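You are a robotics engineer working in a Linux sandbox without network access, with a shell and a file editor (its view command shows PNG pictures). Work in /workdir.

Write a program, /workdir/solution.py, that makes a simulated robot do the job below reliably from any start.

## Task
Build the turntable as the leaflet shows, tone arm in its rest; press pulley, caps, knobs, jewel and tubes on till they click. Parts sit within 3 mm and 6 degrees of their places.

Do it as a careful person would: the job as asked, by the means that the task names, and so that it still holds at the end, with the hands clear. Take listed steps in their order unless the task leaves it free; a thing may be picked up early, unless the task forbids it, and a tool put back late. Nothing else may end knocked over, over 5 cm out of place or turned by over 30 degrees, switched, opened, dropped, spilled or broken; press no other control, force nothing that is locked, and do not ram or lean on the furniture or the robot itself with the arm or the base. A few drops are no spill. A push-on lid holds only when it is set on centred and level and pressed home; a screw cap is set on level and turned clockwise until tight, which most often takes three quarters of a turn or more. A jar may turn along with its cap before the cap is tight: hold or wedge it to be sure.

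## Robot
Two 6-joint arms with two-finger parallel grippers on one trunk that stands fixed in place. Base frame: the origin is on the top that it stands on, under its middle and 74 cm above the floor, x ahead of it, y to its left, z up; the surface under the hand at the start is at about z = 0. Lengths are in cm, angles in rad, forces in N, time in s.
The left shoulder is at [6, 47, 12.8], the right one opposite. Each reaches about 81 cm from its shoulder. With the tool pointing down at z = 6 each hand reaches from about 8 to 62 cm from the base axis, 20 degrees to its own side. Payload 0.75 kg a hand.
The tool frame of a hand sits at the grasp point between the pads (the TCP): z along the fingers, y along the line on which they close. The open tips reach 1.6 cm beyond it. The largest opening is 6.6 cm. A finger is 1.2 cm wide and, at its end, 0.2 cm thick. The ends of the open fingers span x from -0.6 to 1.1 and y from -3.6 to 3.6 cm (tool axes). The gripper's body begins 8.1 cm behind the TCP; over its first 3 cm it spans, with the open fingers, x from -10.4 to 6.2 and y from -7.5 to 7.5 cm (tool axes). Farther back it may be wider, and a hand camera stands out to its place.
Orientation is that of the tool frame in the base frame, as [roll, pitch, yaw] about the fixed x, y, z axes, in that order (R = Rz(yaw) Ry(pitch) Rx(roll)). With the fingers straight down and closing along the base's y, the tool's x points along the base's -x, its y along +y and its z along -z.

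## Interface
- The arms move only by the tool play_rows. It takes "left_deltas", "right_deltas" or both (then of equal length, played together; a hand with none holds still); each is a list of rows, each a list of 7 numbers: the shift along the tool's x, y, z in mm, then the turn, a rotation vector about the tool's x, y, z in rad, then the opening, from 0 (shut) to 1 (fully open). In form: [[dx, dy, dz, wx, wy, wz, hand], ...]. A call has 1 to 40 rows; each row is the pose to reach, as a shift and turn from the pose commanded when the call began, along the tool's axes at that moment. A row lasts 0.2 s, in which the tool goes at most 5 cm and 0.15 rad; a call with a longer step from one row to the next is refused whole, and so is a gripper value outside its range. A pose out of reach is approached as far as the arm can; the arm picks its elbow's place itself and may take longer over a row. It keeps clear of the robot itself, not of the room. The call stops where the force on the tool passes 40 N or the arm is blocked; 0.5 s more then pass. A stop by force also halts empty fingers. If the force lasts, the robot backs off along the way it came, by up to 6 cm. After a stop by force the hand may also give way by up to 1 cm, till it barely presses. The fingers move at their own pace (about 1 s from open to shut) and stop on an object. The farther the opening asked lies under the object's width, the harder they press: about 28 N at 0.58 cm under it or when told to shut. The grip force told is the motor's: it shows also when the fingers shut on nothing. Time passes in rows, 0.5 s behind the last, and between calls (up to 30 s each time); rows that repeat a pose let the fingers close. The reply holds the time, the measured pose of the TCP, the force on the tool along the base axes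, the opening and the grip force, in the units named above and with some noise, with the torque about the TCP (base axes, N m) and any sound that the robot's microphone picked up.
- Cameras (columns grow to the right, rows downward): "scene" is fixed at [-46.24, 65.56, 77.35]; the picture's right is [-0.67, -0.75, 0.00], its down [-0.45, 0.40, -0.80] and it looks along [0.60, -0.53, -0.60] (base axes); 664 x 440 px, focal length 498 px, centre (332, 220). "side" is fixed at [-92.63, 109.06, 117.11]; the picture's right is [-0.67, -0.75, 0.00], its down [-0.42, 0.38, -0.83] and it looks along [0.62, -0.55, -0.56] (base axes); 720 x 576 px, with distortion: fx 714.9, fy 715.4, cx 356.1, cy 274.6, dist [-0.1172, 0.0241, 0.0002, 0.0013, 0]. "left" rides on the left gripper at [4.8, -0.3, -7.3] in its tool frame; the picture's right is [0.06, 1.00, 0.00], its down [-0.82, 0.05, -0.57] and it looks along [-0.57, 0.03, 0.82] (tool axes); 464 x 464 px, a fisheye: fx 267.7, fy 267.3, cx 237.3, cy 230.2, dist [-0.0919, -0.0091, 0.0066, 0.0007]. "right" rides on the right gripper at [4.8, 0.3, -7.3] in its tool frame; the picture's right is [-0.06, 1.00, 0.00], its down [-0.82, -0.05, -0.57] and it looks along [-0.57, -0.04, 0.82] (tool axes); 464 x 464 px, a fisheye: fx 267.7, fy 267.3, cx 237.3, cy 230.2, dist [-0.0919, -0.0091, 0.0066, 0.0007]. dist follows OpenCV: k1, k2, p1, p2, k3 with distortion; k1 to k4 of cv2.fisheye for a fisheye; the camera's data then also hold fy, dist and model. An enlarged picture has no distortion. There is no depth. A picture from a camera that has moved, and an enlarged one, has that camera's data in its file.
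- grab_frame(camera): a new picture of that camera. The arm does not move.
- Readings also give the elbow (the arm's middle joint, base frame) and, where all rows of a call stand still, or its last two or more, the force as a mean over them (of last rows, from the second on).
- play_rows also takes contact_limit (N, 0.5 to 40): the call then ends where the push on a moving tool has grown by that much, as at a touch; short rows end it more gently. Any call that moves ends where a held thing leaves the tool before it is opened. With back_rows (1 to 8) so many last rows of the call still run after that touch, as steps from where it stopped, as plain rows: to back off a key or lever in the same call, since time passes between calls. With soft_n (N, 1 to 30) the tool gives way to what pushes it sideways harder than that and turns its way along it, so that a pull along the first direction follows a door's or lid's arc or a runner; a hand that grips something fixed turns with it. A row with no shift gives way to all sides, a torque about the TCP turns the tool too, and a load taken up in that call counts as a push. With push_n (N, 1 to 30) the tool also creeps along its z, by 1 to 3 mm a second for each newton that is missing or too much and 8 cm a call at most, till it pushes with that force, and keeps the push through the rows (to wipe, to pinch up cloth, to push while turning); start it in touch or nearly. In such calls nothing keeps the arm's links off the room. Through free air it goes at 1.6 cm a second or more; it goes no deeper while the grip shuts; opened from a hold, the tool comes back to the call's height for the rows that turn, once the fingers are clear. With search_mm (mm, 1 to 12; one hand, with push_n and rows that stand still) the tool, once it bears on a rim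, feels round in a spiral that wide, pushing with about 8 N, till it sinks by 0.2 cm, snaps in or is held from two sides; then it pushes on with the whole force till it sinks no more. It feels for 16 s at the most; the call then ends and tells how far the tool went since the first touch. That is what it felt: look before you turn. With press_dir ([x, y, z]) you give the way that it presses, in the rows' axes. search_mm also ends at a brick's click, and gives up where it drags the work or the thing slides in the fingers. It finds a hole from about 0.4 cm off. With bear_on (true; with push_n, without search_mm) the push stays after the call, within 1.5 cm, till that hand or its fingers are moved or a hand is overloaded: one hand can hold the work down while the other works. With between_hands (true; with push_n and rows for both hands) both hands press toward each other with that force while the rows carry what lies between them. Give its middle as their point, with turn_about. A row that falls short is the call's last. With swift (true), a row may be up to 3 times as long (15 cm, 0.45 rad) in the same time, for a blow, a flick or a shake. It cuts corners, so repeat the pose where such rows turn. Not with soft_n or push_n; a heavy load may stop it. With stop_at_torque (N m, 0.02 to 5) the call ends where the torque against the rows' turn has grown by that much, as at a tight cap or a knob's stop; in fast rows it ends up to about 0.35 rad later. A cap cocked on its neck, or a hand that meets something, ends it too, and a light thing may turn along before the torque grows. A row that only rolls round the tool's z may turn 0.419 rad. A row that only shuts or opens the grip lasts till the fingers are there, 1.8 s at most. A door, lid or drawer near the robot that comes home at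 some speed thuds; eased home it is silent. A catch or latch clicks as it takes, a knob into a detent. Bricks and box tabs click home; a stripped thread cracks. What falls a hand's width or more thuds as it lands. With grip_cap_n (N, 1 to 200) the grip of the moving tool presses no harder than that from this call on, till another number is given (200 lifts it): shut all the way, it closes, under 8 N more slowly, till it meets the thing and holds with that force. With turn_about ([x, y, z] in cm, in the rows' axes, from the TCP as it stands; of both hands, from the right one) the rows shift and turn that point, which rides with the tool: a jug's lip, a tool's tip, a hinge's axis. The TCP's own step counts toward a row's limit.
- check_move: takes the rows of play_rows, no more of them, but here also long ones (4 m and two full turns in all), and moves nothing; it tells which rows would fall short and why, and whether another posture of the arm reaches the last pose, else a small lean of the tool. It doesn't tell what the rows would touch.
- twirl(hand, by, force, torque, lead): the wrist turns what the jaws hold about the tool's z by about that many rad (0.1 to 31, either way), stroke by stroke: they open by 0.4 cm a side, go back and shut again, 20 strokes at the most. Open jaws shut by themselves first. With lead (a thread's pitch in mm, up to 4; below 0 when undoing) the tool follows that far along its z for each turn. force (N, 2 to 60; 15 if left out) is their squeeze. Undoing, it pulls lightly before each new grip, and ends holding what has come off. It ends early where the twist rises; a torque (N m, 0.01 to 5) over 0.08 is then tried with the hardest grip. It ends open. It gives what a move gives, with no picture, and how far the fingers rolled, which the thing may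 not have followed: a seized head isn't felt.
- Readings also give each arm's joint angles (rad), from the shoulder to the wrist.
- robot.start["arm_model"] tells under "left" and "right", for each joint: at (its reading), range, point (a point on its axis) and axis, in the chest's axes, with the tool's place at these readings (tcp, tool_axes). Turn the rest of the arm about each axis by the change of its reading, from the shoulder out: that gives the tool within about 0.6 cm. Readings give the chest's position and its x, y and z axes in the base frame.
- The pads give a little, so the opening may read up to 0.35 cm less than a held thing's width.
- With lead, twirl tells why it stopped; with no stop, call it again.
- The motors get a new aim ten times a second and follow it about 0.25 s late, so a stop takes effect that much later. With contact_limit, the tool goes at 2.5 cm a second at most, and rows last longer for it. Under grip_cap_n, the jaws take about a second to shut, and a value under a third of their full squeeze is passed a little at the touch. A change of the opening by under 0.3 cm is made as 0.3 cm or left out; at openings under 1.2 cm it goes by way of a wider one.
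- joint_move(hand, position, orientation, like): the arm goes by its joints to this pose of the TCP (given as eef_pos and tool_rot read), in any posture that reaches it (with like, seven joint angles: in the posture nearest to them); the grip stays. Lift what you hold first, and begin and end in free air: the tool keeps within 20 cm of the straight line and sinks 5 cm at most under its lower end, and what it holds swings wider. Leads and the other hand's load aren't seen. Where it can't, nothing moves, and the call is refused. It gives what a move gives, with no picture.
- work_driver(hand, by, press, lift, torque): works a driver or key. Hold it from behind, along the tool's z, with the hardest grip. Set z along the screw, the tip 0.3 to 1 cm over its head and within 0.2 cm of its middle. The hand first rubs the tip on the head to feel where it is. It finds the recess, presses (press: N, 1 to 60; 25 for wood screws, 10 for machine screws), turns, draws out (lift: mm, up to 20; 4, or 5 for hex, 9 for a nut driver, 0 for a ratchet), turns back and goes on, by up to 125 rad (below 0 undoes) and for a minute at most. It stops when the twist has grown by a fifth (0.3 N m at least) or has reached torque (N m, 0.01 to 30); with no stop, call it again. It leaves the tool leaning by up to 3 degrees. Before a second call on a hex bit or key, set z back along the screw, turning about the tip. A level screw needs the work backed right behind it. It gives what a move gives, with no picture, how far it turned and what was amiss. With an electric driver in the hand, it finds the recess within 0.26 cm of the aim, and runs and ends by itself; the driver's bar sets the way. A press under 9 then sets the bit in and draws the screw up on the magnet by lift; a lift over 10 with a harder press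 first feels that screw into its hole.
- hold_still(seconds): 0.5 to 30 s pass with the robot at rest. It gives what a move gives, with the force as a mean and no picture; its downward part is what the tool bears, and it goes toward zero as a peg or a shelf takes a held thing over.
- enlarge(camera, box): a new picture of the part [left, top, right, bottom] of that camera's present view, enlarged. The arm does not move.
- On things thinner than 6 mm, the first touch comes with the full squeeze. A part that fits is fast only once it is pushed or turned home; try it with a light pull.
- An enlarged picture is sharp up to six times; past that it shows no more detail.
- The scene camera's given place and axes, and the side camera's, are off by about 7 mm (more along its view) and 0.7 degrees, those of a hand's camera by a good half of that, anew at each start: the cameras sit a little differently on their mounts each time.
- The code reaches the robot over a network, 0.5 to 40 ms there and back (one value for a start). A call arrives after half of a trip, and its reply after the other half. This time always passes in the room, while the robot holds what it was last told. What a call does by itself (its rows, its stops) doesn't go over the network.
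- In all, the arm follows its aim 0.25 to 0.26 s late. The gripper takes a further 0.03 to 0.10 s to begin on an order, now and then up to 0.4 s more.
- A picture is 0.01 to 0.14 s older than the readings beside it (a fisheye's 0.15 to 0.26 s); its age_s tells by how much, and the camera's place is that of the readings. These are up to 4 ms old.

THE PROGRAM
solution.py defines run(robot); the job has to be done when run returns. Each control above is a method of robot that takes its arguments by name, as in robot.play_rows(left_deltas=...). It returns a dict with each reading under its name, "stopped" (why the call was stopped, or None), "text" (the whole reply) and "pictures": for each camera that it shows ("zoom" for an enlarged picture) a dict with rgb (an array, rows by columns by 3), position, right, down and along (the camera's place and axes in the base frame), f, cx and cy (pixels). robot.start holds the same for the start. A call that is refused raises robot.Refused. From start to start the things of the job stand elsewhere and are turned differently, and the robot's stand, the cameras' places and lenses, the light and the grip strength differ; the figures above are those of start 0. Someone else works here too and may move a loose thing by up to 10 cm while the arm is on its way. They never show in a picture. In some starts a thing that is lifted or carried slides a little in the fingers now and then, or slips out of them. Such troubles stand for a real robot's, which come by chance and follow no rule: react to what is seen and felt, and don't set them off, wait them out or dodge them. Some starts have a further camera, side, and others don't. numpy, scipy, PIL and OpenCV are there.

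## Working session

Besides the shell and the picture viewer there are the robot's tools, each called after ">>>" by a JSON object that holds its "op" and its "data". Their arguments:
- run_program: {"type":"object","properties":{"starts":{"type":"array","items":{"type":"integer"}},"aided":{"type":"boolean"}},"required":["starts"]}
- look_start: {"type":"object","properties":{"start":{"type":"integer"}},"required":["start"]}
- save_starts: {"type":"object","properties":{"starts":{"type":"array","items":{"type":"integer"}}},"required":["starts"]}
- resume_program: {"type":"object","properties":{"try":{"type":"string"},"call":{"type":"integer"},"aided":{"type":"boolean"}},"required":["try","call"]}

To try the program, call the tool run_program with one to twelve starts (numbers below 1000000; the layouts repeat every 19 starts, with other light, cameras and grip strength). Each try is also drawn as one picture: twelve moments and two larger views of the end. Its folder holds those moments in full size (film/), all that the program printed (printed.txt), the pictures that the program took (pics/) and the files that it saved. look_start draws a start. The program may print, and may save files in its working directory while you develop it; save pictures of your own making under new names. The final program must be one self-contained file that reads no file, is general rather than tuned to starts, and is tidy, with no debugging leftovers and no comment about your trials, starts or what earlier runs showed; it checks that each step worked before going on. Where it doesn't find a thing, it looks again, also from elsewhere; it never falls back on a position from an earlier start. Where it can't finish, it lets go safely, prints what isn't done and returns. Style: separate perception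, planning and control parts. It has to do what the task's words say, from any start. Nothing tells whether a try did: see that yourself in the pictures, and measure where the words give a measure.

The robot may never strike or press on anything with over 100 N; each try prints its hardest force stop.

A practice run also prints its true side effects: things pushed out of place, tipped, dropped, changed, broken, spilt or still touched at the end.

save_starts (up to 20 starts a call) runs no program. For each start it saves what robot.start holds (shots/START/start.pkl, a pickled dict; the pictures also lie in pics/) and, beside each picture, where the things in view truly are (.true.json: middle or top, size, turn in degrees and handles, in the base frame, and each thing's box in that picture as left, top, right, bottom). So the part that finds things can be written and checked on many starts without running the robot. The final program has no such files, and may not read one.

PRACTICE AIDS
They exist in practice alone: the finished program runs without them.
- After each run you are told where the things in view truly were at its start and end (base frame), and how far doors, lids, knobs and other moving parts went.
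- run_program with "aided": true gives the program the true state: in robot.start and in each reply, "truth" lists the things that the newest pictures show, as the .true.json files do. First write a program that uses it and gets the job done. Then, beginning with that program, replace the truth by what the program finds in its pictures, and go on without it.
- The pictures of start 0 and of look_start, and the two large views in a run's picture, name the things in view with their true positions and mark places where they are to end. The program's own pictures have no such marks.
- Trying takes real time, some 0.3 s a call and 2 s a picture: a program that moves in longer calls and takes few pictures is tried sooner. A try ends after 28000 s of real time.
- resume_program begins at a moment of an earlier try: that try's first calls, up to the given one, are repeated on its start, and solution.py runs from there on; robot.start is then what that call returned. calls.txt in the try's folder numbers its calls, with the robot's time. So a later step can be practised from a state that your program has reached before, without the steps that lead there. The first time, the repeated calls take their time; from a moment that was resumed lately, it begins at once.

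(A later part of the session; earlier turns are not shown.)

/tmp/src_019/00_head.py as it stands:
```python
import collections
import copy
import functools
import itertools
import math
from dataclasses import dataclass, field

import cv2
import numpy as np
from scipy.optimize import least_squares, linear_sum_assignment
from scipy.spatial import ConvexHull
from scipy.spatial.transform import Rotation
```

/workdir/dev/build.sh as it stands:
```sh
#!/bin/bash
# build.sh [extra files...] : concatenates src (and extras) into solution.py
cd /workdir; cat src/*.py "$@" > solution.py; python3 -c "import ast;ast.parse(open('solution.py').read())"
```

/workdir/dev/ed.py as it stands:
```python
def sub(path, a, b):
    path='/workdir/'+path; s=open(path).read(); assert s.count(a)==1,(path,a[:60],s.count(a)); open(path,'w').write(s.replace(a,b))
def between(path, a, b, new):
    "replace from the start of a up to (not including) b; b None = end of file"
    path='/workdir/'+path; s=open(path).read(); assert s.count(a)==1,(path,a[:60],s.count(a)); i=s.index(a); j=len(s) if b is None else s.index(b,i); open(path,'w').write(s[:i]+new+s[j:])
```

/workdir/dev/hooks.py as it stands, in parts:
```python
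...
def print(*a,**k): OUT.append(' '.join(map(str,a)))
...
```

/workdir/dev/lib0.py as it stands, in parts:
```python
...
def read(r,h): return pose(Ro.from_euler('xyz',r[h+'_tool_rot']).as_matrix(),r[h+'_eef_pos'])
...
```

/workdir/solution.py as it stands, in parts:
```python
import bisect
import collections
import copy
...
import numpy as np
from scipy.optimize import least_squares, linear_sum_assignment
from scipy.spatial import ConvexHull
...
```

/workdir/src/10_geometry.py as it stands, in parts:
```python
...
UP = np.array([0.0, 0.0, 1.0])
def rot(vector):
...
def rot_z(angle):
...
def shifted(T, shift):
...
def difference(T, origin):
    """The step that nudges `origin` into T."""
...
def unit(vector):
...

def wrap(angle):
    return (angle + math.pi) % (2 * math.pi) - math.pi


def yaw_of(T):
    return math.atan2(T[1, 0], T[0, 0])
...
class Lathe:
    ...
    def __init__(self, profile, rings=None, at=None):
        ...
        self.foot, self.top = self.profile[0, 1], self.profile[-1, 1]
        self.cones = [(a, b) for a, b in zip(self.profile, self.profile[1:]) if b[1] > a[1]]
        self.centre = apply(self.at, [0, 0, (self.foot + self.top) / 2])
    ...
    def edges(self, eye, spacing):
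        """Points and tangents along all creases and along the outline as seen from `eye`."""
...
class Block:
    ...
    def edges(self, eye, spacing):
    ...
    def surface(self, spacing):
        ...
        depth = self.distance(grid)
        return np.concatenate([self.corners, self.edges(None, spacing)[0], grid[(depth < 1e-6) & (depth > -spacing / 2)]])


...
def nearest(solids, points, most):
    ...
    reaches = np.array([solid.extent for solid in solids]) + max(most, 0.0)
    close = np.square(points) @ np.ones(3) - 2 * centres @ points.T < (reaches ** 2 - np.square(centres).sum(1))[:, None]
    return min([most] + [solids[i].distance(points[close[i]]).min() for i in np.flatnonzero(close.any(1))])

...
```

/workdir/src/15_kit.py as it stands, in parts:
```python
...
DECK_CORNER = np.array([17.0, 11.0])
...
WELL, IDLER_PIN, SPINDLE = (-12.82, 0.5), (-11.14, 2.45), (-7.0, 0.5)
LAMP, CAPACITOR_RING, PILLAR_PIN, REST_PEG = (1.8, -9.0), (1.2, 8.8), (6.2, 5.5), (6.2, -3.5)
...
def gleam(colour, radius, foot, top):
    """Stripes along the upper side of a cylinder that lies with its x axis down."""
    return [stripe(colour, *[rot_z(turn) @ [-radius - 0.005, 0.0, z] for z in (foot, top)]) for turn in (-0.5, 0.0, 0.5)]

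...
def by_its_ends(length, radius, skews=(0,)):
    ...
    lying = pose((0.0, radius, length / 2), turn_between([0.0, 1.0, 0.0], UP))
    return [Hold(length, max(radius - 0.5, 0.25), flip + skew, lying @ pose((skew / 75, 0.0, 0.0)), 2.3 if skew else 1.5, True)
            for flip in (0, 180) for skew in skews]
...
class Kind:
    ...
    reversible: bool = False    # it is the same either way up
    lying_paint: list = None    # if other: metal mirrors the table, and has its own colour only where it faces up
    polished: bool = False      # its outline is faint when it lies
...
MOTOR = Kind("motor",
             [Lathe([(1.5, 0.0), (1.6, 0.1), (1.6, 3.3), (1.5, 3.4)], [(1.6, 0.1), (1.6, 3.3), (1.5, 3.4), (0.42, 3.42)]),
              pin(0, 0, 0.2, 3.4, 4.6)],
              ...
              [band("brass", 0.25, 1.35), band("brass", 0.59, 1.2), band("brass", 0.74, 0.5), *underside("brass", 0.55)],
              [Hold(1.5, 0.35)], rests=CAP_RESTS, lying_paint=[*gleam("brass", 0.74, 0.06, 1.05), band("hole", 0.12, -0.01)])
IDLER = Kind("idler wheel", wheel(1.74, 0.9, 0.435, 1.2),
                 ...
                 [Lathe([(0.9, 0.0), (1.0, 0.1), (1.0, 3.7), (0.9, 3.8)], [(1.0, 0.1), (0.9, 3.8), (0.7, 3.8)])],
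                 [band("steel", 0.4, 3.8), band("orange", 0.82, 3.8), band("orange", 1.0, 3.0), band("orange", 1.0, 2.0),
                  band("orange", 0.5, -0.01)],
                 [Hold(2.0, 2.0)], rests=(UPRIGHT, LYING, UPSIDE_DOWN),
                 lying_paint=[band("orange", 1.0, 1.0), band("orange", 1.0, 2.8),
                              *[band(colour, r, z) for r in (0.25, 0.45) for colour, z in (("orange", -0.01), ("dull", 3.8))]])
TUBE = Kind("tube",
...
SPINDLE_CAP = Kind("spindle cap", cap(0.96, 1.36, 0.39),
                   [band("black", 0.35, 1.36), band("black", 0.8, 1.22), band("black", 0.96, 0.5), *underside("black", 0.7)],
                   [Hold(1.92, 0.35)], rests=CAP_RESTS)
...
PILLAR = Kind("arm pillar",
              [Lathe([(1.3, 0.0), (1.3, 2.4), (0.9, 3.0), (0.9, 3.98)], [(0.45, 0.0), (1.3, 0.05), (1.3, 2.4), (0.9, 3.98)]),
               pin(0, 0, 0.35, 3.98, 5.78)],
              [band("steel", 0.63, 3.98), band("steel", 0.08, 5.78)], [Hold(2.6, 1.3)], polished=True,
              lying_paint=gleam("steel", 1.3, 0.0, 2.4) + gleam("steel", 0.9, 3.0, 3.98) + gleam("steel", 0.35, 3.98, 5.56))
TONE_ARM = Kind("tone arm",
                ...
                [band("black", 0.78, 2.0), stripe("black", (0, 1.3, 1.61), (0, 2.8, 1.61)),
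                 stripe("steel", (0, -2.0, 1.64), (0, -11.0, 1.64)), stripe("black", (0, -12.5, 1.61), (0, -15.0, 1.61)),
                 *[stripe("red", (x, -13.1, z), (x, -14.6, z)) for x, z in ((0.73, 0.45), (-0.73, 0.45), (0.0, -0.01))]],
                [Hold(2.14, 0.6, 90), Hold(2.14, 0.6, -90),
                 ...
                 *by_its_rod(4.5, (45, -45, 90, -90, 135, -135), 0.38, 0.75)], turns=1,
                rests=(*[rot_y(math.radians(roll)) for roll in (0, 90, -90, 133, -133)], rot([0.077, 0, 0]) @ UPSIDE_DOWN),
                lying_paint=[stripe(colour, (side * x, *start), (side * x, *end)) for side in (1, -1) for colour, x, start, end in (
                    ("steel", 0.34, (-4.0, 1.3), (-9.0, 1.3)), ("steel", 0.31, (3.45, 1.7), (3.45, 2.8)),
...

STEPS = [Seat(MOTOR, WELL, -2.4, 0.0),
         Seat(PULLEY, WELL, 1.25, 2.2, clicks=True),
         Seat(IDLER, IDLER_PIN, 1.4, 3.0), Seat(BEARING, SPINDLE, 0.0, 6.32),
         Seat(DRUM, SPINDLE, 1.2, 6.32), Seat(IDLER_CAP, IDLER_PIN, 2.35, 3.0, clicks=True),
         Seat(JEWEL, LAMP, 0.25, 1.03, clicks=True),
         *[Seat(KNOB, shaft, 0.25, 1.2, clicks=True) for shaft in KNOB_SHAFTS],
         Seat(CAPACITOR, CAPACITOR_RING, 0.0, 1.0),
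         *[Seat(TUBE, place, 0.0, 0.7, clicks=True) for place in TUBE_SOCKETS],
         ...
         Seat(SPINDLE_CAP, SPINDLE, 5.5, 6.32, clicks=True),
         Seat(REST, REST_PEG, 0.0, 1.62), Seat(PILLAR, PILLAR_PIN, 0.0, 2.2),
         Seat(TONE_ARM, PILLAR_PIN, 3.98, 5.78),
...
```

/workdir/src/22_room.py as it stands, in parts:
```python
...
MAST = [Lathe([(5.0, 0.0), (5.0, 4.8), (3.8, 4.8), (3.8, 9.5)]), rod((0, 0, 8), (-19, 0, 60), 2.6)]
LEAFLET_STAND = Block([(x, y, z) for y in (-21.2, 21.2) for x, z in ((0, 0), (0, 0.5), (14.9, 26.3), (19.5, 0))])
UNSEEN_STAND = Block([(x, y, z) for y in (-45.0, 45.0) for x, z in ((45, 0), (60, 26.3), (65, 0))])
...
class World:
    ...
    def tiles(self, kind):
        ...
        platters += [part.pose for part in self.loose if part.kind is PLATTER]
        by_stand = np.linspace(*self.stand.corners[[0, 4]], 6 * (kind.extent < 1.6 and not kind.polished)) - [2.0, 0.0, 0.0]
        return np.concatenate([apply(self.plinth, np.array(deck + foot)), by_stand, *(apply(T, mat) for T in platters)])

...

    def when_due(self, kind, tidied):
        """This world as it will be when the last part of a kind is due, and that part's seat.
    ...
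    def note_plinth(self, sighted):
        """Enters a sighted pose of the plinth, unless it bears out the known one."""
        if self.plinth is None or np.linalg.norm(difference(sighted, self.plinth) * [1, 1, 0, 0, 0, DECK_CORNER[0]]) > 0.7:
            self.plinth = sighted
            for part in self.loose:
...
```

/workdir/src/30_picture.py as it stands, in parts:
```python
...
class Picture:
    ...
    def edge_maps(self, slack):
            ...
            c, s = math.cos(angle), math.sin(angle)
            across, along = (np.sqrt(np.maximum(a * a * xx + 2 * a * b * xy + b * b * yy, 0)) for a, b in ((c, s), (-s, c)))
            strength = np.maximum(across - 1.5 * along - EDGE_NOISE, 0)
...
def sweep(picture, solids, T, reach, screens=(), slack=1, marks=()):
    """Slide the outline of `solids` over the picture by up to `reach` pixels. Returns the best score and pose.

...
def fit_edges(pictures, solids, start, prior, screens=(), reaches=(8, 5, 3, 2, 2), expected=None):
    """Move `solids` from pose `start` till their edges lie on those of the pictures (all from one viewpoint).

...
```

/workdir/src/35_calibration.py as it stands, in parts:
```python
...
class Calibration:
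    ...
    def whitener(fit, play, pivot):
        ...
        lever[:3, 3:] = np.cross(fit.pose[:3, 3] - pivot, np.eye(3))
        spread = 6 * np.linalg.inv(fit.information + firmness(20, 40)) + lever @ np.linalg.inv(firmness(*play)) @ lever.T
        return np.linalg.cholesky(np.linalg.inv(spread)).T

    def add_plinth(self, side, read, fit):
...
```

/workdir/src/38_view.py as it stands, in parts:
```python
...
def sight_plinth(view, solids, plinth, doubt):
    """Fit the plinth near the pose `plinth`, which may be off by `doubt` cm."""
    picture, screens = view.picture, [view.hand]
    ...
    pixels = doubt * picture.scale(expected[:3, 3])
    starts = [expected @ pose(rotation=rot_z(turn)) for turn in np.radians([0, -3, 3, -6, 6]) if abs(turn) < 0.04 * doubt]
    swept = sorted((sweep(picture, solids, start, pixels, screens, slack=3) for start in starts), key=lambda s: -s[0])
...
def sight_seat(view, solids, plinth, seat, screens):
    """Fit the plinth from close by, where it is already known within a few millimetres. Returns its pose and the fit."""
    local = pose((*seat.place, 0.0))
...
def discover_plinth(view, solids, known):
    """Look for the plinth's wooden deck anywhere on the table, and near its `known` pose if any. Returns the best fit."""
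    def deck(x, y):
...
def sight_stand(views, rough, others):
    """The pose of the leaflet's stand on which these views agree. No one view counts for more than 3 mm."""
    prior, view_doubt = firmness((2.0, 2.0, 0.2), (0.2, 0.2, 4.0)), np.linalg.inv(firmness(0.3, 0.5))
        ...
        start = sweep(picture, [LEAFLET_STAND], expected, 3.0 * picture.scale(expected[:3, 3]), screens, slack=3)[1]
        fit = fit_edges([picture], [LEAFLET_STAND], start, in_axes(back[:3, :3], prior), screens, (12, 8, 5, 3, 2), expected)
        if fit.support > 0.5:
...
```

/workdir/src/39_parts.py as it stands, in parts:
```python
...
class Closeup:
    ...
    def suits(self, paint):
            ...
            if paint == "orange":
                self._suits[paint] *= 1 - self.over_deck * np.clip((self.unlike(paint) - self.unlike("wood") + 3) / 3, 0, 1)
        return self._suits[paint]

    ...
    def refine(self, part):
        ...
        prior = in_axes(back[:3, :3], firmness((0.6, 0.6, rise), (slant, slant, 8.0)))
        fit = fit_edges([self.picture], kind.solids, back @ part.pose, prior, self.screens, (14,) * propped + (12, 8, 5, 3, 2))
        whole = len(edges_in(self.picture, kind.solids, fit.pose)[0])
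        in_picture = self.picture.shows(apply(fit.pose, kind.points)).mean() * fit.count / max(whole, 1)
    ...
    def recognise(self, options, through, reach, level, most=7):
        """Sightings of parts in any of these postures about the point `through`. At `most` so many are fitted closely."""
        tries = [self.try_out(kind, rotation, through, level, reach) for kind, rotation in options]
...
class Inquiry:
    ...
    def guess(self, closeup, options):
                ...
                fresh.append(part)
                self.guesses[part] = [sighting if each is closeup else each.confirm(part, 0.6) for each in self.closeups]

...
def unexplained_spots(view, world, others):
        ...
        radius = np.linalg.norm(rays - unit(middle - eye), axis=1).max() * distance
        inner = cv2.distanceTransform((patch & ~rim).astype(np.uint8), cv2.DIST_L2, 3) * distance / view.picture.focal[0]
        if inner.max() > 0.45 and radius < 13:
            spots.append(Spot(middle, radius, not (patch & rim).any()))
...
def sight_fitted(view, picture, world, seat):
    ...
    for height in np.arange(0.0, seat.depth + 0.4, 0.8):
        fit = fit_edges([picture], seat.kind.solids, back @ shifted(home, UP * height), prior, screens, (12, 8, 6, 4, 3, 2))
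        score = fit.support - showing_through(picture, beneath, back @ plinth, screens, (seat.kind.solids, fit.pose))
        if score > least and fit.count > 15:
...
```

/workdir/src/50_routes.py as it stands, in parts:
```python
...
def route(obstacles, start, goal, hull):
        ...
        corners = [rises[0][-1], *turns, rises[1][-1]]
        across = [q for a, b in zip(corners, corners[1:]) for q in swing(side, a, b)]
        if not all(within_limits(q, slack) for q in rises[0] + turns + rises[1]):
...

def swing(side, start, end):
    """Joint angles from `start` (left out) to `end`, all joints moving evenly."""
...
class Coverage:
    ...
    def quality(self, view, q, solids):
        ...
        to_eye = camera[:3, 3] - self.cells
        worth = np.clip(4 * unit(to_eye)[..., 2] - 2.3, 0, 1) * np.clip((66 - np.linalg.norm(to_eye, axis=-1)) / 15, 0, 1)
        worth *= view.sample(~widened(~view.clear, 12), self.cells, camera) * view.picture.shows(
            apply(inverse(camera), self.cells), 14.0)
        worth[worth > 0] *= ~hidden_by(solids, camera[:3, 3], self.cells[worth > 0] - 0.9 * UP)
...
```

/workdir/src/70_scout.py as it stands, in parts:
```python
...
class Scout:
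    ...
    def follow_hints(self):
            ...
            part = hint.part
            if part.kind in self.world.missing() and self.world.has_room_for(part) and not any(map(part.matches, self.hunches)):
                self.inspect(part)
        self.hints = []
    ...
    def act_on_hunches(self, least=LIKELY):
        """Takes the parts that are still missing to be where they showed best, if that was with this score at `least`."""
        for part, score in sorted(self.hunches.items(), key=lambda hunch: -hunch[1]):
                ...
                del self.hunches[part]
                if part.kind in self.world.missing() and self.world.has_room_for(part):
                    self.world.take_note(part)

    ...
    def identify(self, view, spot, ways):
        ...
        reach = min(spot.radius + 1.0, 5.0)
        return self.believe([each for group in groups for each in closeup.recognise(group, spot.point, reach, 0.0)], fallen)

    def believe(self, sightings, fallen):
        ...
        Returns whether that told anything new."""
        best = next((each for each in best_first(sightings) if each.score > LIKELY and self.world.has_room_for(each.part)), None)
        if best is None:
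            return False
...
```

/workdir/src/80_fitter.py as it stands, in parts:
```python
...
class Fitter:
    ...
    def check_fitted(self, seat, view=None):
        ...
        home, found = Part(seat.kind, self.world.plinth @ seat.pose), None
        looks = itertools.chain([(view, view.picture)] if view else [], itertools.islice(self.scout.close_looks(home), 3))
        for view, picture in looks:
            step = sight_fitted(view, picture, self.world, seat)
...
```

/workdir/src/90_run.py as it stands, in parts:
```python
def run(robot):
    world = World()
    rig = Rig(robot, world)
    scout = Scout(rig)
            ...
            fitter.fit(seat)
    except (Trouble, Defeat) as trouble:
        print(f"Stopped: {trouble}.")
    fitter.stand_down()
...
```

```bash
cd /workdir; cp -r src /tmp/src_before; cp solution.py /tmp/sol_before.py; python3 - <<'E'
exec(open('/workdir/dev/ed.py').read())
G,K,R,P,C,V,A,O,S,F='src/10_geometry.py src/15_kit.py src/22_room.py src/30_picture.py src/35_calibration.py src/38_view.py src/39_parts.py src/50_routes.py src/70_scout.py src/80_fitter.py'.split()
sub('src/00_head.py','import bisect\n','''"""Builds the turntable kit in the order of its leaflet.

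Models:      the shapes of the plinth, the parts, the arms and the furniture.
Perception:  fits those shapes to the edges in the hand cameras' pictures. Views of the plinth calibrate the arms.
Planning:    chooses arm, hold and route for each part, with a stop on the table if it has to change hands or turn over.
Control:     looks round, takes each part, guides it onto its seat, presses the push fits till they click and checks
             the other parts by sight. A part that has been moved or lost is looked for again.

Lengths are in cm, angles in rad and forces in N. Poses are 4 x 4 matrices, in the base frame unless said otherwise.
"""

import bisect
''')
sub('src/00_head.py',', linear_sum_assignment','')
sub(G,'''def wrap(angle):
    return (angle + math.pi) % (2 * math.pi) - math.pi


''','')
sub(G,'''        return np.concatenate([self.corners, self.edges(None, spacing)[0], grid[(depth < 1e-6) & (depth > -spacing / 2)]])
''','''        skin = grid[(depth < 1e-6) & (depth > -spacing / 2)]
        return np.concatenate([self.corners, self.edges(None, spacing)[0], skin])
''')
sub(G,'''    close = np.square(points) @ np.ones(3) - 2 * centres @ points.T < (reaches ** 2 - np.square(centres).sum(1))[:, None]
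''','''    limits = reaches ** 2 - np.square(centres).sum(1)
    close = np.square(points) @ np.ones(3) - 2 * centres @ points.T < limits[:, None]
''')
def brk(f,before,after,indent): sub(f,before+' '+after,before+'\n'+' '*indent+after)
brk(K,'for z in (foot, top)])','for turn in',12)
brk(K,'pose((skew / 75, 0.0, 0.0)),','2.3 if skew else 1.5, True)',17)
sub(K,'2.3 if skew else 1.5, True)','risk=2.3 if skew else 1.5, endwise=True)')
brk(K,'(1.6, 3.3), (1.5, 3.4)],','[(1.6, 0.1)',20)
brk(K,'[Hold(1.5, 0.35)], rests=CAP_RESTS,','lying_paint',14)
sub(K,'''band("orange", 1.0, 3.0), band("orange", 1.0, 2.0),
                  band("orange", 0.5, -0.01)],''','''band("orange", 1.0, 3.0),
                  band("orange", 1.0, 2.0), band("orange", 0.5, -0.01)],''')
brk(K,'for r in (0.25, 0.45)','for colour, z',32)
brk(K,'band("black", 0.96, 0.5),','*underside("black", 0.7)]',20)
brk(K,'(0.9, 3.0), (0.9, 3.98)],','[(0.45, 0.0)',21)
sub(K,'lying_paint=gleam("steel", 1.3, 0.0, 2.4) + gleam("steel", 0.9, 3.0, 3.98) + gleam("steel", 0.35, 3.98, 5.56))','''lying_paint=[*gleam("steel", 1.3, 0.0, 2.4), *gleam("steel", 0.9, 3.0, 3.98),
                           *gleam("steel", 0.35, 3.98, 5.56)])''')
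brk(K,'(0, -11.0, 1.64)),','stripe("black", (0, -12.5',17)
brk(K,'(x, -14.6, z))','for x, z in',19)
brk(K,'(0, 90, -90, 133, -133)],','rot([0.077',23)
brk(K,'(side * x, *end))','for side in (1, -1) for colour',29)
sub(R,'''        by_stand = np.linspace(*self.stand.corners[[0, 4]], 6 * (kind.extent < 1.6 and not kind.polished)) - [2.0, 0.0, 0.0]
''','''        small_and_matt = kind.extent < 1.6 and not kind.polished
        by_stand = np.linspace(*self.stand.corners[[0, 4]], 6 if small_and_matt else 0) - [2.0, 0.0, 0.0]
''')
sub(R,'''        if self.plinth is None or np.linalg.norm(difference(sighted, self.plinth) * [1, 1, 0, 0, 0, DECK_CORNER[0]]) > 0.7:
''','''        at_corner = [1, 1, 0, 0, 0, DECK_CORNER[0]]
        if self.plinth is None or np.linalg.norm(difference(sighted, self.plinth) * at_corner) > 0.7:
''')
brk(P,'b * b * yy, 0))','for a, b in',29)
sub(C,'''        spread = 6 * np.linalg.inv(fit.information + firmness(20, 40)) + lever @ np.linalg.inv(firmness(*play)) @ lever.T
''','''        spread = 6 * np.linalg.inv(fit.information + firmness(20, 40))
        spread += lever @ np.linalg.inv(firmness(*play)) @ lever.T
''')
brk(V,'pose(rotation=rot_z(turn))','for turn in np.radians([0, -3',14)
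sub(V,'"""Fit the plinth from close by, where it is already known within a few millimetres. Returns its pose and the fit."""','"""Fits the plinth from close by, where it is known within a few millimetres. Returns its pose and the fit."""')
sub(V,'''"""Look for the plinth's wooden deck anywhere on the table, and near its `known` pose if any. Returns the best fit."""''','''"""Looks for the wooden deck anywhere on the table, and near its `known` pose if any. Returns the best fit."""''')
sub(V,'"""Fit the plinth near','"""Fits the plinth near')
sub(P,'"""Slide the outline','"""Slides the outline'); sub(P,'"""Move `solids` from','"""Moves `solids` from')
brk(V,'in_axes(back[:3, :3], prior), screens,','(12, 8, 5, 3, 2), expected)',24)
sub(V,'No one view counts for more than 3 mm.','Each of them may be off by some millimetres.')
sub(A,'''                self._suits[paint] *= 1 - self.over_deck * np.clip((self.unlike(paint) - self.unlike("wood") + 3) / 3, 0, 1)
''','''                wooden = np.clip((self.unlike(paint) - self.unlike("wood") + 3) / 3, 0, 1)
                self._suits[paint] *= 1 - self.over_deck * wooden
''')
sub(A,'''        fit = fit_edges([self.picture], kind.solids, back @ part.pose, prior, self.screens, (14,) * propped + (12, 8, 5, 3, 2))
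''','''        reaches = (14, 12, 8, 5, 3, 2) if propped else (12, 8, 5, 3, 2)
        fit = fit_edges([self.picture], kind.solids, back @ part.pose, prior, self.screens, reaches)
''')
sub(A,'about the point `through`. At `most` so many are fitted closely.','about the point `through`; at `most` so many.')
brk(A,'each.confirm(part, 0.6)','for each in self.closeups]',38)
sub(A,'''        inner = cv2.distanceTransform((patch & ~rim).astype(np.uint8), cv2.DIST_L2, 3) * distance / view.picture.focal[0]
        if inner.max() > 0.45 and radius < 13:''','''        inner = cv2.distanceTransform((patch & ~rim).astype(np.uint8), cv2.DIST_L2, 3).max()
        if inner * distance / view.picture.focal[0] > 0.45 and radius < 13:''')
sub(A,'''        fit = fit_edges([picture], seat.kind.solids, back @ shifted(home, UP * height), prior, screens, (12, 8, 6, 4, 3, 2))
''','''        start = back @ shifted(home, UP * height)
        fit = fit_edges([picture], seat.kind.solids, start, prior, screens, (12, 8, 6, 4, 3, 2))
''')
sub(O,'''        worth = np.clip(4 * unit(to_eye)[..., 2] - 2.3, 0, 1) * np.clip((66 - np.linalg.norm(to_eye, axis=-1)) / 15, 0, 1)
''','''        worth = np.clip(4 * unit(to_eye)[..., 2] - 2.3, 0, 1)
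        worth *= np.clip((66 - np.linalg.norm(to_eye, axis=-1)) / 15, 0, 1)
''')
sub(O,'swing(side, a, b)','swing(a, b)'); sub(O,'def swing(side, start, end)','def swing(start, end)')
sub(S,'''            if part.kind in self.world.missing() and self.world.has_room_for(part) and not any(map(part.matches, self.hunches)):
''','''            if self.world.lacks(part) and not any(map(part.matches, self.hunches)):
''')
sub(S,'''                if part.kind in self.world.missing() and self.world.has_room_for(part):
''','''                if self.world.lacks(part):
''')
sub(R,'''    def when_due(self''','''    def lacks(self, part):
        """Whether this may be one of the missing parts."""
        return part.kind in self.missing() and self.has_room_for(part)

    def when_due(self''')
sub(S,'to be where they showed best, if that was with this score at `least`.','to be where they showed best, with this score at `least`.')
sub(S,'''        return self.believe([each for group in groups for each in closeup.recognise(group, spot.point, reach, 0.0)], fallen)
''','''        sightings = [each for group in groups for each in closeup.recognise(group, spot.point, reach, 0.0)]
        return self.believe(sightings, fallen)
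''')
sub(S,'''        best = next((each for each in best_first(sightings) if each.score > LIKELY and self.world.has_room_for(each.part)), None)
''','''        likely = (each for each in best_first(sightings) if each.score > LIKELY and self.world.has_room_for(each.part))
        best = next(likely, None)
''')
sub(F,'''        looks = itertools.chain([(view, view.picture)] if view else [], itertools.islice(self.scout.close_looks(home), 3))
        for view, picture in looks:''','''        at_hand = [(view, view.picture)] if view else []
        for view, picture in itertools.chain(at_hand, itertools.islice(self.scout.close_looks(home), 3)):''')
sub(K,'''STEPS = [Seat(MOTOR, WELL, -2.4, 0.0),
         Seat(PULLEY, WELL, 1.25, 2.2, clicks=True),
         Seat(IDLER, IDLER_PIN, 1.4, 3.0), Seat(BEARING, SPINDLE, 0.0, 6.32),
         Seat(DRUM, SPINDLE, 1.2, 6.32), Seat(IDLER_CAP, IDLER_PIN, 2.35, 3.0, clicks=True),
''','''STEPS = [Seat(MOTOR, WELL, -2.4, 0.0),
         Seat(PULLEY, WELL, 1.25, 2.2, clicks=True),
         Seat(IDLER, IDLER_PIN, 1.4, 3.0),
         Seat(BEARING, SPINDLE, 0.0, 6.32),
         Seat(DRUM, SPINDLE, 1.2, 6.32),
         Seat(IDLER_CAP, IDLER_PIN, 2.35, 3.0, clicks=True),
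''')
brk(K,'Seat(REST, REST_PEG, 0.0, 1.62),','Seat(PILLAR',9)
E
dev/build.sh; awk 'length>120 {print FILENAME":"FNR": "$0}' src/*.py; grep -n "swing(" src/*.py | cut -c1-140; python3 - <<'E'
import re
s=open('/workdir/solution.py').read()
print('triple blanks',len(re.findall(r'\n\n\n\n',s)),'tight defs',[m[1] for m in re.finditer(r'[^\n]\n\n(def \w+|class \w+|# ====|@\w+)',s)],'trail',len(re.findall(r' +\n',s)))
import numpy as np,sys,types
def load(p):
    m=types.ModuleType('m'+str(len(p))); sys.modules[m.__name__]=m; exec(open(p).read(),m.__dict__); return m
a,b=load('/tmp/sol_before.py'),load('/workdir/solution.py')
for x,y in zip(a.KINDS,b.KINDS):
    assert np.allclose(x.points,y.points) and np.allclose(x.rests,y.rests)
    for ly in (False,True): assert np.allclose(x.marks(ly)[0],y.marks(ly)[0]) and x.marks(ly)[1]==y.marks(ly)[1]
    assert [(h.width,h.height,h.spin,h.risk,h.endwise,h.slope) for h in x.holds]==[(h.width,h.height,h.spin,h.risk,h.endwise,h.slope) for h in y.holds]
assert [(s.kind.name,s.place,s.height,s.mouth,s.clicks) for s in a.STEPS]==[(s.kind.name,s.place,s.height,s.mouth,s.clicks) for s in b.STEPS]
print('same kit')
E
```

```text
src/15_kit.py:163:               [band("brass", 0.25, 1.35), band("brass", 0.59, 1.2), band("brass", 0.74, 0.5), *underside("brass", 0.55)],
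src/50_routes.py:114:        across = [q for a, b in zip(corners, corners[1:]) for q in swing(a, b)]
src/50_routes.py:129:def swing(start, end):
triple blanks 0 tight defs ['# ====', 'def firmness', 'def believable'] trail 0
same kit
```

```bash
cd /workdir; python3 - <<'E'
exec(open('/workdir/dev/ed.py').read())
sub('src/15_kit.py','band("brass", 0.74, 0.5), *underside("brass", 0.55)],','band("brass", 0.74, 0.5),\n               *underside("brass", 0.55)],')
sub('src/90_run.py','''    except (Trouble, Defeat) as trouble:
        print(f"Stopped: {trouble}.")''','''    except Exception as trouble:     # whatever ends the work, the hands are still to be cleared
        print(f"Stopped: {trouble}.")''')
sub('src/90_run.py','def run(robot):\n','def run(robot):\n    """Builds the turntable, clears the hands and tells what is not done."""\n')
E
grep -n -B4 "^def firmness" src/*.py; head -8 src/10_geometry.py; tail -3 src/00_head.py | cat -A | cut -c1-60; head -7 src/70_scout.py; head -7 src/65_rig.py
```

```text
src/35_calibration.py-1-# =============================================================================
src/35_calibration.py-2-# Perception: calibrating the joints' zeros and the hand cameras on the plinth
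src/35_calibration.py-3-# =============================================================================
src/35_calibration.py-4-
src/35_calibration.py:5:def firmness(shift, turn):
# =============================================================================
# Geometry: poses, and the three kinds of solid that everything is described with
# =============================================================================

UP = np.array([0.0, 0.0, 1.0])


def rot(vector):
from scipy.spatial import ConvexHull$
from scipy.spatial.transform import Rotation$
$
# =============================================================================
# Control: looking round
# =============================================================================

def believable(fit):
    return fit.support > 0.36 and fit.count > 150

class Rig:
    """Both arms with their cameras. One arm works at a time, while the other is parked."""

    def __init__(self, robot, world):
        self.robot, self.world = robot, world
        start = robot.start
        self.models = {side: ArmModel(side, inverse(read_pose(start, side)) @ camera_pose(start["pictures"][side]))
```

```bash
cd /workdir; echo >> src/00_head.py; dev/build.sh; cp solution.py final_candidate.py; tail -22 solution.py; md5sum solution.py
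```

```text
                return self.rig.use(None)
            except Trouble as trouble:
                print(f"While clearing the hands: {trouble}")


def run(robot):
    """Builds the turntable, clears the hands and tells what is not done."""
    world = World()
    rig = Rig(robot, world)
    scout = Scout(rig)
    fitter = Fitter(rig, scout)
    try:
        rig.begin()
        scout.survey()
        for seat in STEPS:
            fitter.fit(seat)
    except Exception as trouble:     # whatever ends the work, the hands are still to be cleared
        print(f"Stopped: {trouble}.")
    fitter.stand_down()
    undone = [seat.kind.name + " (on, but not heard to click)" * (seat in world.filled)
              for seat in STEPS if not world.is_done(seat)]
    print("Not done: " + ", ".join(undone) if undone else "The turntable is built.")
1a43552c20cc5361fb4bddf14768af87  solution.py
```

>>> {"op": "run_program", "data": {"starts": [104,105,106,107,108,109,110,111]}}

```text
start 104: the program ran to its end; ended at 1202 s after 634 calls; force stops 0; side effects: none; picture: runs/051_start104/film.png
truly, at the start (base frame, cm): turntable plinth middle [25.0, 12.6, 5.5], turned 4.0 degrees; motor middle [16.8, 39.0, 2.3], turned 169.0 degrees; idler wheel middle [15.3, 29.4, 0.5], turned 91.0 degrees; thrust bearing middle [27.5, 46.7, 0.6], turned -12.0 degrees; drive drum middle [20.3, 55.6, 1.3], turned -80.0 degrees; platter middle [43.3, 46.8, 1.9], turned -120.0 degrees; counterweight middle [32.8, -12.1, 0.7], turned -49.0 degrees; arm rest middle [47.0, -32.6, 2.9], turned 75.0 degrees; arm pillar middle [19.0, -10.9, 2.9], turned 36.0 degrees; capacitor middle [23.7, -46.1, 1.9], turned 169.0 degrees; tone arm middle [25.3, -33.4, 1.6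], turned 142.0 degrees; motor pulley middle [43.8, -27.1, 0.7], turned 23.0 degrees; idler cap middle [49.5, -41.3, 0.6], turned -133.0 degrees; spindle cap middle [48.4, 4.1, 0.7], turned -44.0 degrees; lamp jewel middle [39.7, -29.9, 0.7], turned -178.0 degrees; plain knob middle [13.1, -5.0, 0.9], turned -157.0 degrees
truly, at the end (base frame, cm): turntable plinth middle [25.0, 12.6, 5.5], turned 4.0 degrees; motor middle [12.2, 12.2, 4.5], turned 122.0 degrees; idler wheel middle [13.7, 14.2, 6.5], turned 3.0 degrees; drive drum middle [17.9, 12.6, 7.0], turned -166.0 degrees; platter middle [17.9, 12.6, 8.1], turned 170.0 degrees; counterweight middle [30.6, 21.8, 11.0], turned -57.0 degrees; arm rest middle [31.4, 9.5, 7.5], turned 3.0 degrees; arm pillar middle [30.8, 18.5, 7.5], turned 55.0 degrees; capacitor middle [25.5, 21.4, 6.5], turned -97.0 degrees; tone arm middle [31.1, 13.0, 10.1], turned 3.0 degrees; motor pulley middle [12.2, 12.2, 6.5], turned 67.0 degrees; idler cap middle [13.7, 14.2, 7.5], turned -84.0 degrees; spindle cap middle [17.9, 12.6, 10.8], turned -69.0 degrees; lamp jewel middle [27.4, 3.7, 5.5], turned 156.0 degrees; plain knob middle [10.7, 3.3, 5.7], turned -153.0 degrees; plain knob middle [39.0, 9.7, 5.7], turned 97.0 degrees
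tone arm: the left hand does not hold the part; trying again
The turntable is built.

start 105: the program ran to its end; ended at 1076 s after 588 calls; force stops 0; side effects: none; picture: runs/051_start105/film.png
truly, at the start (base frame, cm): turntable plinth middle [35.0, 9.7, 5.5], turned -91.0 degrees; motor middle [11.8, 17.0, 2.3], turned -18.0 degrees; idler wheel middle [32.6, 51.1, 0.5], turned -177.0 degrees; thrust bearing middle [41.5, 52.7, 0.6], turned -170.0 degrees; drive drum middle [6.2, 29.0, 1.3], turned 7.0 degrees; platter middle [37.4, 38.4, 1.9], turned 93.0 degrees; counterweight middle [11.6, -28.4, 0.7], turned 28.0 degrees; arm rest middle [20.1, 3.9, 2.9], turned -165.0 degrees; arm pillar middle [20.5, -41.4, 2.9], turned 140.0 degrees; capacitor middle [24.8, -31.2, 1.9], turned -32.0 degrees; tone arm middle [52.5, -19.2, 1.6], turned 36.0 degrees; motor pulley middle [33.3, -16.6, 0.7], turned -76.0 degrees; idler cap middle [14.6, -6.6, 0.6], turned 40.0 degrees; spindle cap middle [19.3, -1.5, 0.7], turned 114.0 degrees; lamp jewel middle [41.9, -27.0, 0.7], turned -130.0 degrees; plain knob middle [33.5, -10.9, 0.9], turned 91.0 degrees
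truly, at the end (base frame, cm): turntable plinth middle [35.0, 9.6, 5.5], turned -91.0 degrees; motor middle [35.7, 22.4, 4.5], turned -5.0 degrees; idler wheel middle [37.6, 20.7, 6.5], turned 90.0 degrees; thrust bearing middle [35.6, 16.6, 5.2], turned 99.0 degrees; drive drum middle [35.6, 16.6, 7.0], turned 21.0 degrees; platter middle [35.6, 16.6, 8.1], turned 60.0 degrees; counterweight middle [43.9, 3.2, 11.0], turned 164.0 degrees; arm rest middle [31.4, 3.5, 7.5], turned -91.0 degrees; arm pillar middle [40.4, 3.3, 7.5], turned -23.0 degrees; capacitor middle [43.8, 8.3, 6.5], turned 12.0 degrees; tone arm middle [35.0, 3.5, 10.1], turned -92.0 degrees; motor pulley middle [35.7, 22.4, 6.5], turned 18.0 degrees; idler cap middle [37.7, 20.7, 7.5], turned 25.0 degrees; spindle cap middle [35.6, 16.6, 10.8], turned 143.0 degrees; lamp jewel middle [26.0, 8.0, 5.5], turned -70.0 degrees; plain knob middle [27.0, 24.7, 5.7], turned 150.0 degrees
The turntable is built.

start 106: the program ran to its end; ended at 952 s after 494 calls; force stops 0; side effects: none; picture: runs/051_start106/film.png
truly, at the start (base frame, cm): turntable plinth middle [33.9, 8.2, 5.5], turned -96.0 degrees; motor middle [29.7, 44.0, 2.3], turned -75.0 degrees; idler wheel middle [5.2, 25.9, 0.5], turned 177.0 degrees; thrust bearing middle [30.1, 61.6, 0.6], turned -163.0 degrees; drive drum middle [16.0, 23.1, 1.3], turned -11.0 degrees; platter middle [45.5, 43.0, 1.9], turned 70.0 degrees; counterweight middle [40.8, -33.1, 0.7], turned -73.0 degrees; arm rest middle [13.7, -15.3, 2.9], turned -127.0 degrees; arm pillar middle [27.6, -24.1, 2.9], turned -119.0 degrees; capacitor middle [10.1, -10.9, 1.9], turned 73.0 degrees; tone arm middle [34.0, -14.0,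 1.6], turned -94.0 degrees; motor pulley middle [9.0, -20.1, 0.7], turned -55.0 degrees; idler cap middle [48.1, -19.8, 0.6], turned -132.0 degrees; spindle cap middle [41.8, -19.8, 0.7], turned -116.0 degrees; lamp jewel middle [9.6, -25.2, 0.7], turned -22.0 degrees; plain knob middle [8.3, -5.3, 0.9], turned 94.0 degrees
truly, at the end (base frame, cm): turntable plinth middle [33.8, 8.1, 5.5], turned -96.0 degrees; motor middle [35.8, 20.7, 4.5], turned -141.0 degrees; idler wheel middle [37.5, 18.8, 6.5], turned -174.0 degrees; thrust bearing middle [35.1, 15.0, 5.2], turned 86.0 degrees; drive drum middle [35.2, 15.0, 7.0], turned -33.0 degrees; platter middle [35.1, 15.0, 8.1], turned 19.0 degrees; counterweight middle [41.9, 0.9, 11.0], turned -80.0 degrees; arm rest middle [29.7, 2.3, 7.5], turned -96.0 degrees; arm pillar middle [38.6, 1.3, 7.5], turned -112.0 degrees; capacitor middle [42.5, 5.9, 6.5], turned 113.0 degrees; tone arm middle [33.1, 1.9, 10.1], turned -96.0 degrees; motor pulley middle [35.8, 20.7, 6.5], turned -31.0 degrees; idler cap middle [37.5, 18.9, 7.5], turned -152.0 degrees; spindle cap middle [35.1, 15.0, 10.8], turned -46.0 degrees; lamp jewel middle [24.7, 7.3, 5.5], turned -87.0 degrees; plain knob middle [27.3, 23.8, 5.7], turned 88.0 degrees
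The turntable is built.

start 107: the program ran to its end; ended at 1028 s after 561 calls; force stops 0; side effects: none; picture: runs/051_start107/film.png
truly, at the start (base frame, cm): turntable plinth middle [32.8, 10.2, 5.5], turned -91.0 degrees; motor middle [12.3, 24.0, 2.3], turned 99.0 degrees; idler wheel middle [17.1, 32.8, 0.5], turned 1.0 degrees; thrust bearing middle [25.1, 42.3, 0.6], turned -21.0 degrees; drive drum middle [38.7, 53.8, 1.3], turned 55.0 degrees; platter middle [38.0, 38.5, 1.9], turned -90.0 degrees; counterweight middle [17.2, 3.8, 0.7], turned 102.0 degrees; arm rest middle [43.1, -21.1, 2.9], turned -168.0 degrees; arm pillar middle [25.3, -19.6, 2.9], turned 131.0 degrees; capacitor middle [24.2, -45.7, 1.9], turned -151.0 degrees; tone arm middle [47.3, 12.9, 1.6], turned 180.0 degrees; motor pulley middle [49.2, -1.6, 0.7], turned -137.0 degrees; idler cap middle [16.2, -31.4, 0.6], turned -47.0 degrees; spindle cap middle [40.0, -29.7, 0.7], turned -177.0 degrees; lamp jewel middle [15.4, -10.9, 0.7], turned -164.0 degrees; plain knob middle [32.4, -42.2, 0.9], turned -14.0 degrees
truly, at the end (base frame, cm): turntable plinth middle [32.8, 10.2, 5.5], turned -91.0 degrees; motor middle [33.6, 23.0, 4.5], turned 114.0 degrees; idler wheel middle [35.5, 21.3, 6.5], turned -15.0 degrees; thrust bearing middle [33.4, 17.2, 5.2], turned -95.0 degrees; drive drum middle [33.5, 17.2, 7.0], turned -36.0 degrees; platter middle [33.5, 17.1, 8.1], turned -121.0 degrees; counterweight middle [41.5, 3.8, 11.0], turned 130.0 degrees; arm rest middle [29.2, 4.1, 7.5], turned -91.0 degrees; arm pillar middle [38.1, 3.8, 7.5], turned 132.0 degrees; capacitor middle [41.5, 8.8, 6.5], turned -48.0 degrees; tone arm middle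 [32.6, 4.0, 10.1], turned -92.0 degrees; motor pulley middle [33.6, 23.0, 6.5], turned -124.0 degrees; idler cap middle [35.5, 21.2, 7.5], turned -52.0 degrees; spindle cap middle [33.5, 17.1, 10.8], turned -104.0 degrees; lamp jewel middle [23.8, 8.6, 5.5], turned -174.0 degrees; plain knob middle [28.7, -3.6, 5.7], turned 32.0 degrees
The turntable is built.

start 108: the program ran to its end; ended at 966 s after 505 calls; force stops 0; side effects: none; picture: runs/051_start108/film.png
truly, at the start (base frame, cm): turntable plinth middle [22.1, 5.3, 5.5], turned 101.0 degrees; motor middle [1.6, 20.6, 2.3], turned -151.0 degrees; idler wheel middle [19.0, 32.9, 0.5], turned 161.0 degrees; thrust bearing middle [42.2, 51.7, 0.6], turned 45.0 degrees; drive drum middle [26.5, 53.3, 1.3], turned 121.0 degrees; platter middle [39.2, 36.3, 1.9], turned 98.0 degrees; counterweight middle [40.2, -2.1, 0.7], turned -44.0 degrees; arm rest middle [34.5, -33.8, 2.9], turned -158.0 degrees; arm pillar middle [27.1, -51.3, 2.9], turned 133.0 degrees; capacitor middle [26.9, -36.6, 1.9], turned -137.0 degrees; tone arm middle [47.3, -20.7, 1.6], turned -173.0 degrees; motor pulley middle [22.8, -21.7, 0.7], turned 13.0 degrees; idler cap middle [34.3, -23.5, 0.6], turned 129.0 degrees; spindle cap middle [9.8, -19.8, 0.7], turned 113.0 degrees; lamp jewel middle [19.6, -40.9, 0.7], turned -128.0 degrees; plain knob middle [27.0, -20.0, 0.9], turned -118.0 degrees
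truly, at the end (base frame, cm): turntable plinth middle [22.0, 5.5, 5.5], turned 101.0 degrees; motor middle [24.0, -7.1, 4.5], turned -110.0 degrees; thrust bearing middle [22.9, -1.5, 5.2], turned -34.0 degrees; drive drum middle [22.9, -1.5, 7.0], turned 40.0 degrees; platter middle [22.9, -1.5, 8.1], turned 48.0 degrees; counterweight middle [12.2, 9.9, 11.0], turned -170.0 degrees; arm rest middle [24.3, 12.2, 7.5], turned -79.0 degrees; arm pillar middle [15.5, 10.5, 7.5], turned -127.0 degrees; capacitor middle [13.2, 5.0, 6.5], turned -81.0 degrees; tone arm middle [20.9, 11.5, 10.1], turned 101.0 degrees; motor pulley middle [24.0, -7.1, 6.5], turned 88.0 degrees; idler cap middle [21.8, -5.9, 7.5], turned -177.0 degrees; spindle cap middle [22.9, -1.5, 10.8], turned 93.0 degrees; lamp jewel middle [30.5, 9.0, 5.5], turned 63.0 degrees; plain knob middle [27.5, 20.6, 5.7], turned -92.0 degrees; plain knob middle [23.2, 19.8, 5.7], turned -60.0 degrees
The turntable is built.

start 109: the program ran to its end; ended at 1057 s after 589 calls; force stops 0; side effects: none; picture: runs/051_start109/film.png
truly, at the start (base frame, cm): turntable plinth middle [31.7, -2.1, 5.5], turned -89.0 degrees; motor middle [23.3, 18.4, 2.3], turned -179.0 degrees; idler wheel middle [14.3, 5.5, 0.5], turned -17.0 degrees; thrust bearing middle [32.3, 18.7, 0.6], turned 39.0 degrees; drive drum middle [28.4, 34.8, 1.3], turned -30.0 degrees; platter middle [48.2, 39.0, 1.9], turned 82.0 degrees; counterweight middle [32.5, -23.4, 0.7], turned 154.0 degrees; arm rest middle [43.0, -26.9, 2.9], turned -3.0 degrees; arm pillar middle [47.6, -13.8, 2.9], turned -141.0 degrees; capacitor middle [26.9, -58.2, 1.9], turned -158.0 degrees; tone arm middle [9.9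, -17.1, 1.6], turned 143.0 degrees; motor pulley middle [32.3, -29.5, 0.7], turned -8.0 degrees; idler cap middle [34.9, -52.9, 0.6], turned 2.0 degrees; spindle cap middle [42.6, -42.6, 0.7], turned -36.0 degrees; lamp jewel middle [4.7, -28.9, 0.7], turned 126.0 degrees; plain knob middle [30.3, -34.7, 0.9], turned -175.0 degrees
truly, at the end (base frame, cm): turntable plinth middle [31.7, -2.1, 5.5], turned -89.0 degrees; motor middle [32.0, 10.6, 4.5], turned -178.0 degrees; idler wheel middle [33.9, 9.1, 6.5], turned -15.0 degrees; thrust bearing middle [32.1, 4.8, 5.2], turned 26.0 degrees; platter middle [32.1, 4.9, 8.1], turned 38.0 degrees; counterweight middle [40.6, -8.2, 11.0], turned 112.0 degrees; arm rest middle [28.3, -8.4, 7.5], turned 92.0 degrees; arm pillar middle [37.3, -8.2, 7.5], turned 129.0 degrees; capacitor middle [40.6, -3.1, 6.5], turned -82.0 degrees; tone arm middle [31.8, -8.3, 10.1], turned -89.0 degrees; motor pulley middle [32.0, 10.6, 6.5], turned 8.0 degrees; idler cap middle [33.9, 9.0, 7.5], turned 38.0 degrees; spindle cap middle [32.1, 4.9, 10.8], turned 27.0 degrees; lamp jewel middle [22.8, -4.1, 5.5], turned 125.0 degrees; plain knob middle [28.2, -16.0, 5.7], turned -145.0 degrees; plain knob middle [23.8, -16.1, 5.7], turned 122.0 degrees
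arm pillar: the right hand does not hold the part; trying again
The turntable is built.

start 110: the program ran to its end; ended at 6245 s after 3208 calls; force stops 0; side effects: none; picture: runs/051_start110/film.png
truly, at the start (base frame, cm): turntable plinth middle [30.7, -12.9, 5.5], turned 92.0 degrees; motor middle [2.9, 25.9, 2.3], turned 86.0 degrees; idler wheel middle [13.5, 5.2, 0.5], turned -79.0 degrees; thrust bearing middle [27.5, 36.7, 0.6], turned -47.0 degrees; drive drum middle [13.4, 16.1, 1.3], turned 117.0 degrees; platter middle [38.8, 21.1, 1.9], turned -12.0 degrees; counterweight middle [21.7, -40.8, 0.7], turned -88.0 degrees; arm rest middle [45.8, -29.1, 2.9], turned -42.0 degrees; arm pillar middle [33.5, -56.2, 2.9], turned -6.0 degrees; capacitor middle [42.8, -64.7, 1.9], turned -170.0 degrees; tone arm middle [33.6, -35.0, 1.6], turned -88.0 degrees; motor pulley middle [32.0, -41.1, 0.7], turned -46.0 degrees; idler cap middle [26.8, -40.7, 0.6], turned -77.0 degrees; spindle cap middle [27.4, -54.6, 0.7], turned 123.0 degrees; lamp jewel middle [18.8, -45.9, 0.7], turned 52.0 degrees; plain knob middle [34.7, -49.3, 0.9], turned 173.0 degrees
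truly, at the end (base frame, cm): turntable plinth middle [30.5, -13.2, 5.5], turned 91.0 degrees; motor middle [30.3, -26.0, 4.5], turned 66.0 degrees; idler wheel middle [28.3, -24.4, 6.5], turned -47.0 degrees; thrust bearing middle [30.2, -20.3, 5.2], turned -45.0 degrees; drive drum middle [30.2, -20.3, 7.0], turned 73.0 degrees; platter middle [30.2, -20.3, 8.1], turned -70.0 degrees; counterweight middle [21.6, -7.2, 11.0], turned -89.0 degrees; arm rest middle [33.9, -7.0, 7.5], turned -89.0 degrees; arm pillar middle [25.0, -7.1, 7.5], turned 77.0 degrees; capacitor middle [21.7, -12.3, 6.5], turned -78.0 degrees; tone arm middle [30.4, -7.0, 10.1], turned 91.0 degrees; motor pulley middle [30.3, -26.0, 6.5], turned -66.0 degrees; idler cap middle [28.3, -24.4, 7.5], turned -10.0 degrees; spindle cap middle [30.2, -20.2, 10.8], turned 162.0 degrees; lamp jewel middle [39.5, -11.3, 5.5], turned 93.0 degrees; plain knob middle [34.1, 0.6, 5.7], turned -129.0 degrees
motor: it does not go onto its seat; trying again
motor: it does not go onto its seat; trying again
motor: it does not go onto its seat; trying again
motor: it does not go onto its seat; trying again
motor: it does not go onto its seat; trying again
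motor: it does not go onto its seat; trying again
motor: it does not go onto its seat; trying again
motor: it does not go onto its seat; trying again
motor: it does not go onto its seat; trying again
motor: it does not go onto its seat; trying again
motor: it does not go onto its seat; trying again
motor: it does not go onto its seat; trying again
motor: it does not go onto its seat; trying again
motor: it does not go onto its seat; trying again
motor: it does not go onto its seat; trying again
motor: it does not go onto its seat; trying again
motor: it does not go onto its seat; trying again
motor: it does not go onto its seat; trying again
motor: it does not go onto its seat; trying again
motor: it does not go onto its seat; trying again
idler wheel: the fingers came down on something; trying again
idler wheel: the fingers came down on something; trying again
idler wheel: the fingers came down on something; trying again
idler wheel: the fingers came down on something; trying again
idler wheel: the fingers came down on something; trying again
idler wheel: the fingers came down on something; trying again
idler wheel: the fingers came down on something; trying again
knob: the fingers came down on something; trying again
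spindle cap: it does not go onto its seat; trying again
The turntable is built.

start 111: the program ran to its end; ended at 874 s after 466 calls; force stops 0; side effects: none; picture: runs/051_start111/film.png
truly, at the start (base frame, cm): turntable plinth middle [29.8, -5.7, 5.5], turned 10.0 degrees; motor middle [43.6, 15.0, 2.3], turned 168.0 degrees; idler wheel middle [23.0, 29.8, 0.5], turned 167.0 degrees; thrust bearing middle [19.8, 38.6, 0.6], turned 82.0 degrees; drive drum middle [40.4, 27.2, 1.3], turned -107.0 degrees; platter middle [38.3, 45.6, 1.9], turned -162.0 degrees; counterweight middle [10.1, -35.0, 0.7], turned 123.0 degrees; arm rest middle [34.0, -55.1, 2.9], turned 112.0 degrees; arm pillar middle [5.3, -12.1, 2.9], turned -112.0 degrees; capacitor middle [30.2, -34.1, 1.9], turned -80.0 degrees; tone arm middle [32.3, -23.9, 1.6], turned -92.0 degrees; motor pulley middle [40.2, -27.9, 0.7], turned 68.0 degrees; idler cap middle [49.3, -25.4, 0.6], turned -145.0 degrees; spindle cap middle [53.9, -37.5, 0.7], turned -104.0 degrees; lamp jewel middle [17.9, -26.0, 0.7], turned 89.0 degrees; plain knob middle [29.2, -44.1, 0.9], turned -92.0 degrees
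truly, at the end (base frame, cm): turntable plinth middle [29.8, -5.8, 5.5], turned 10.0 degrees; idler wheel middle [18.4, -5.4, 6.5], turned 57.0 degrees; thrust bearing middle [22.8, -6.6, 5.2], turned -59.0 degrees; drive drum middle [22.8, -6.6, 7.0], turned -128.0 degrees; platter middle [22.8, -6.6, 8.1], turned 117.0 degrees; counterweight middle [34.4, 3.9, 11.0], turned -48.0 degrees; arm rest middle [36.5, -8.2, 7.5], turned -169.0 degrees; arm pillar middle [34.9, 0.7, 7.5], turned -146.0 degrees; capacitor middle [29.4, 3.0, 6.5], turned -118.0 degrees; tone arm middle [35.9, -4.8, 10.1], turned 10.0 degrees; motor pulley middle [17.1, -7.7, 6.5], turned 92.0 degrees; idler cap middle [18.4, -5.4, 7.6], turned 75.0 degrees; spindle cap middle [22.8, -6.6, 10.8], turned -49.0 degrees; lamp jewel middle [33.2, -14.4, 5.5], turned 98.0 degrees; plain knob middle [44.1, -7.1, 5.7], turned -53.0 degrees; plain knob middle [16.6, -16.6, 5.7], turned 30.0 degrees
The turntable is built.
```

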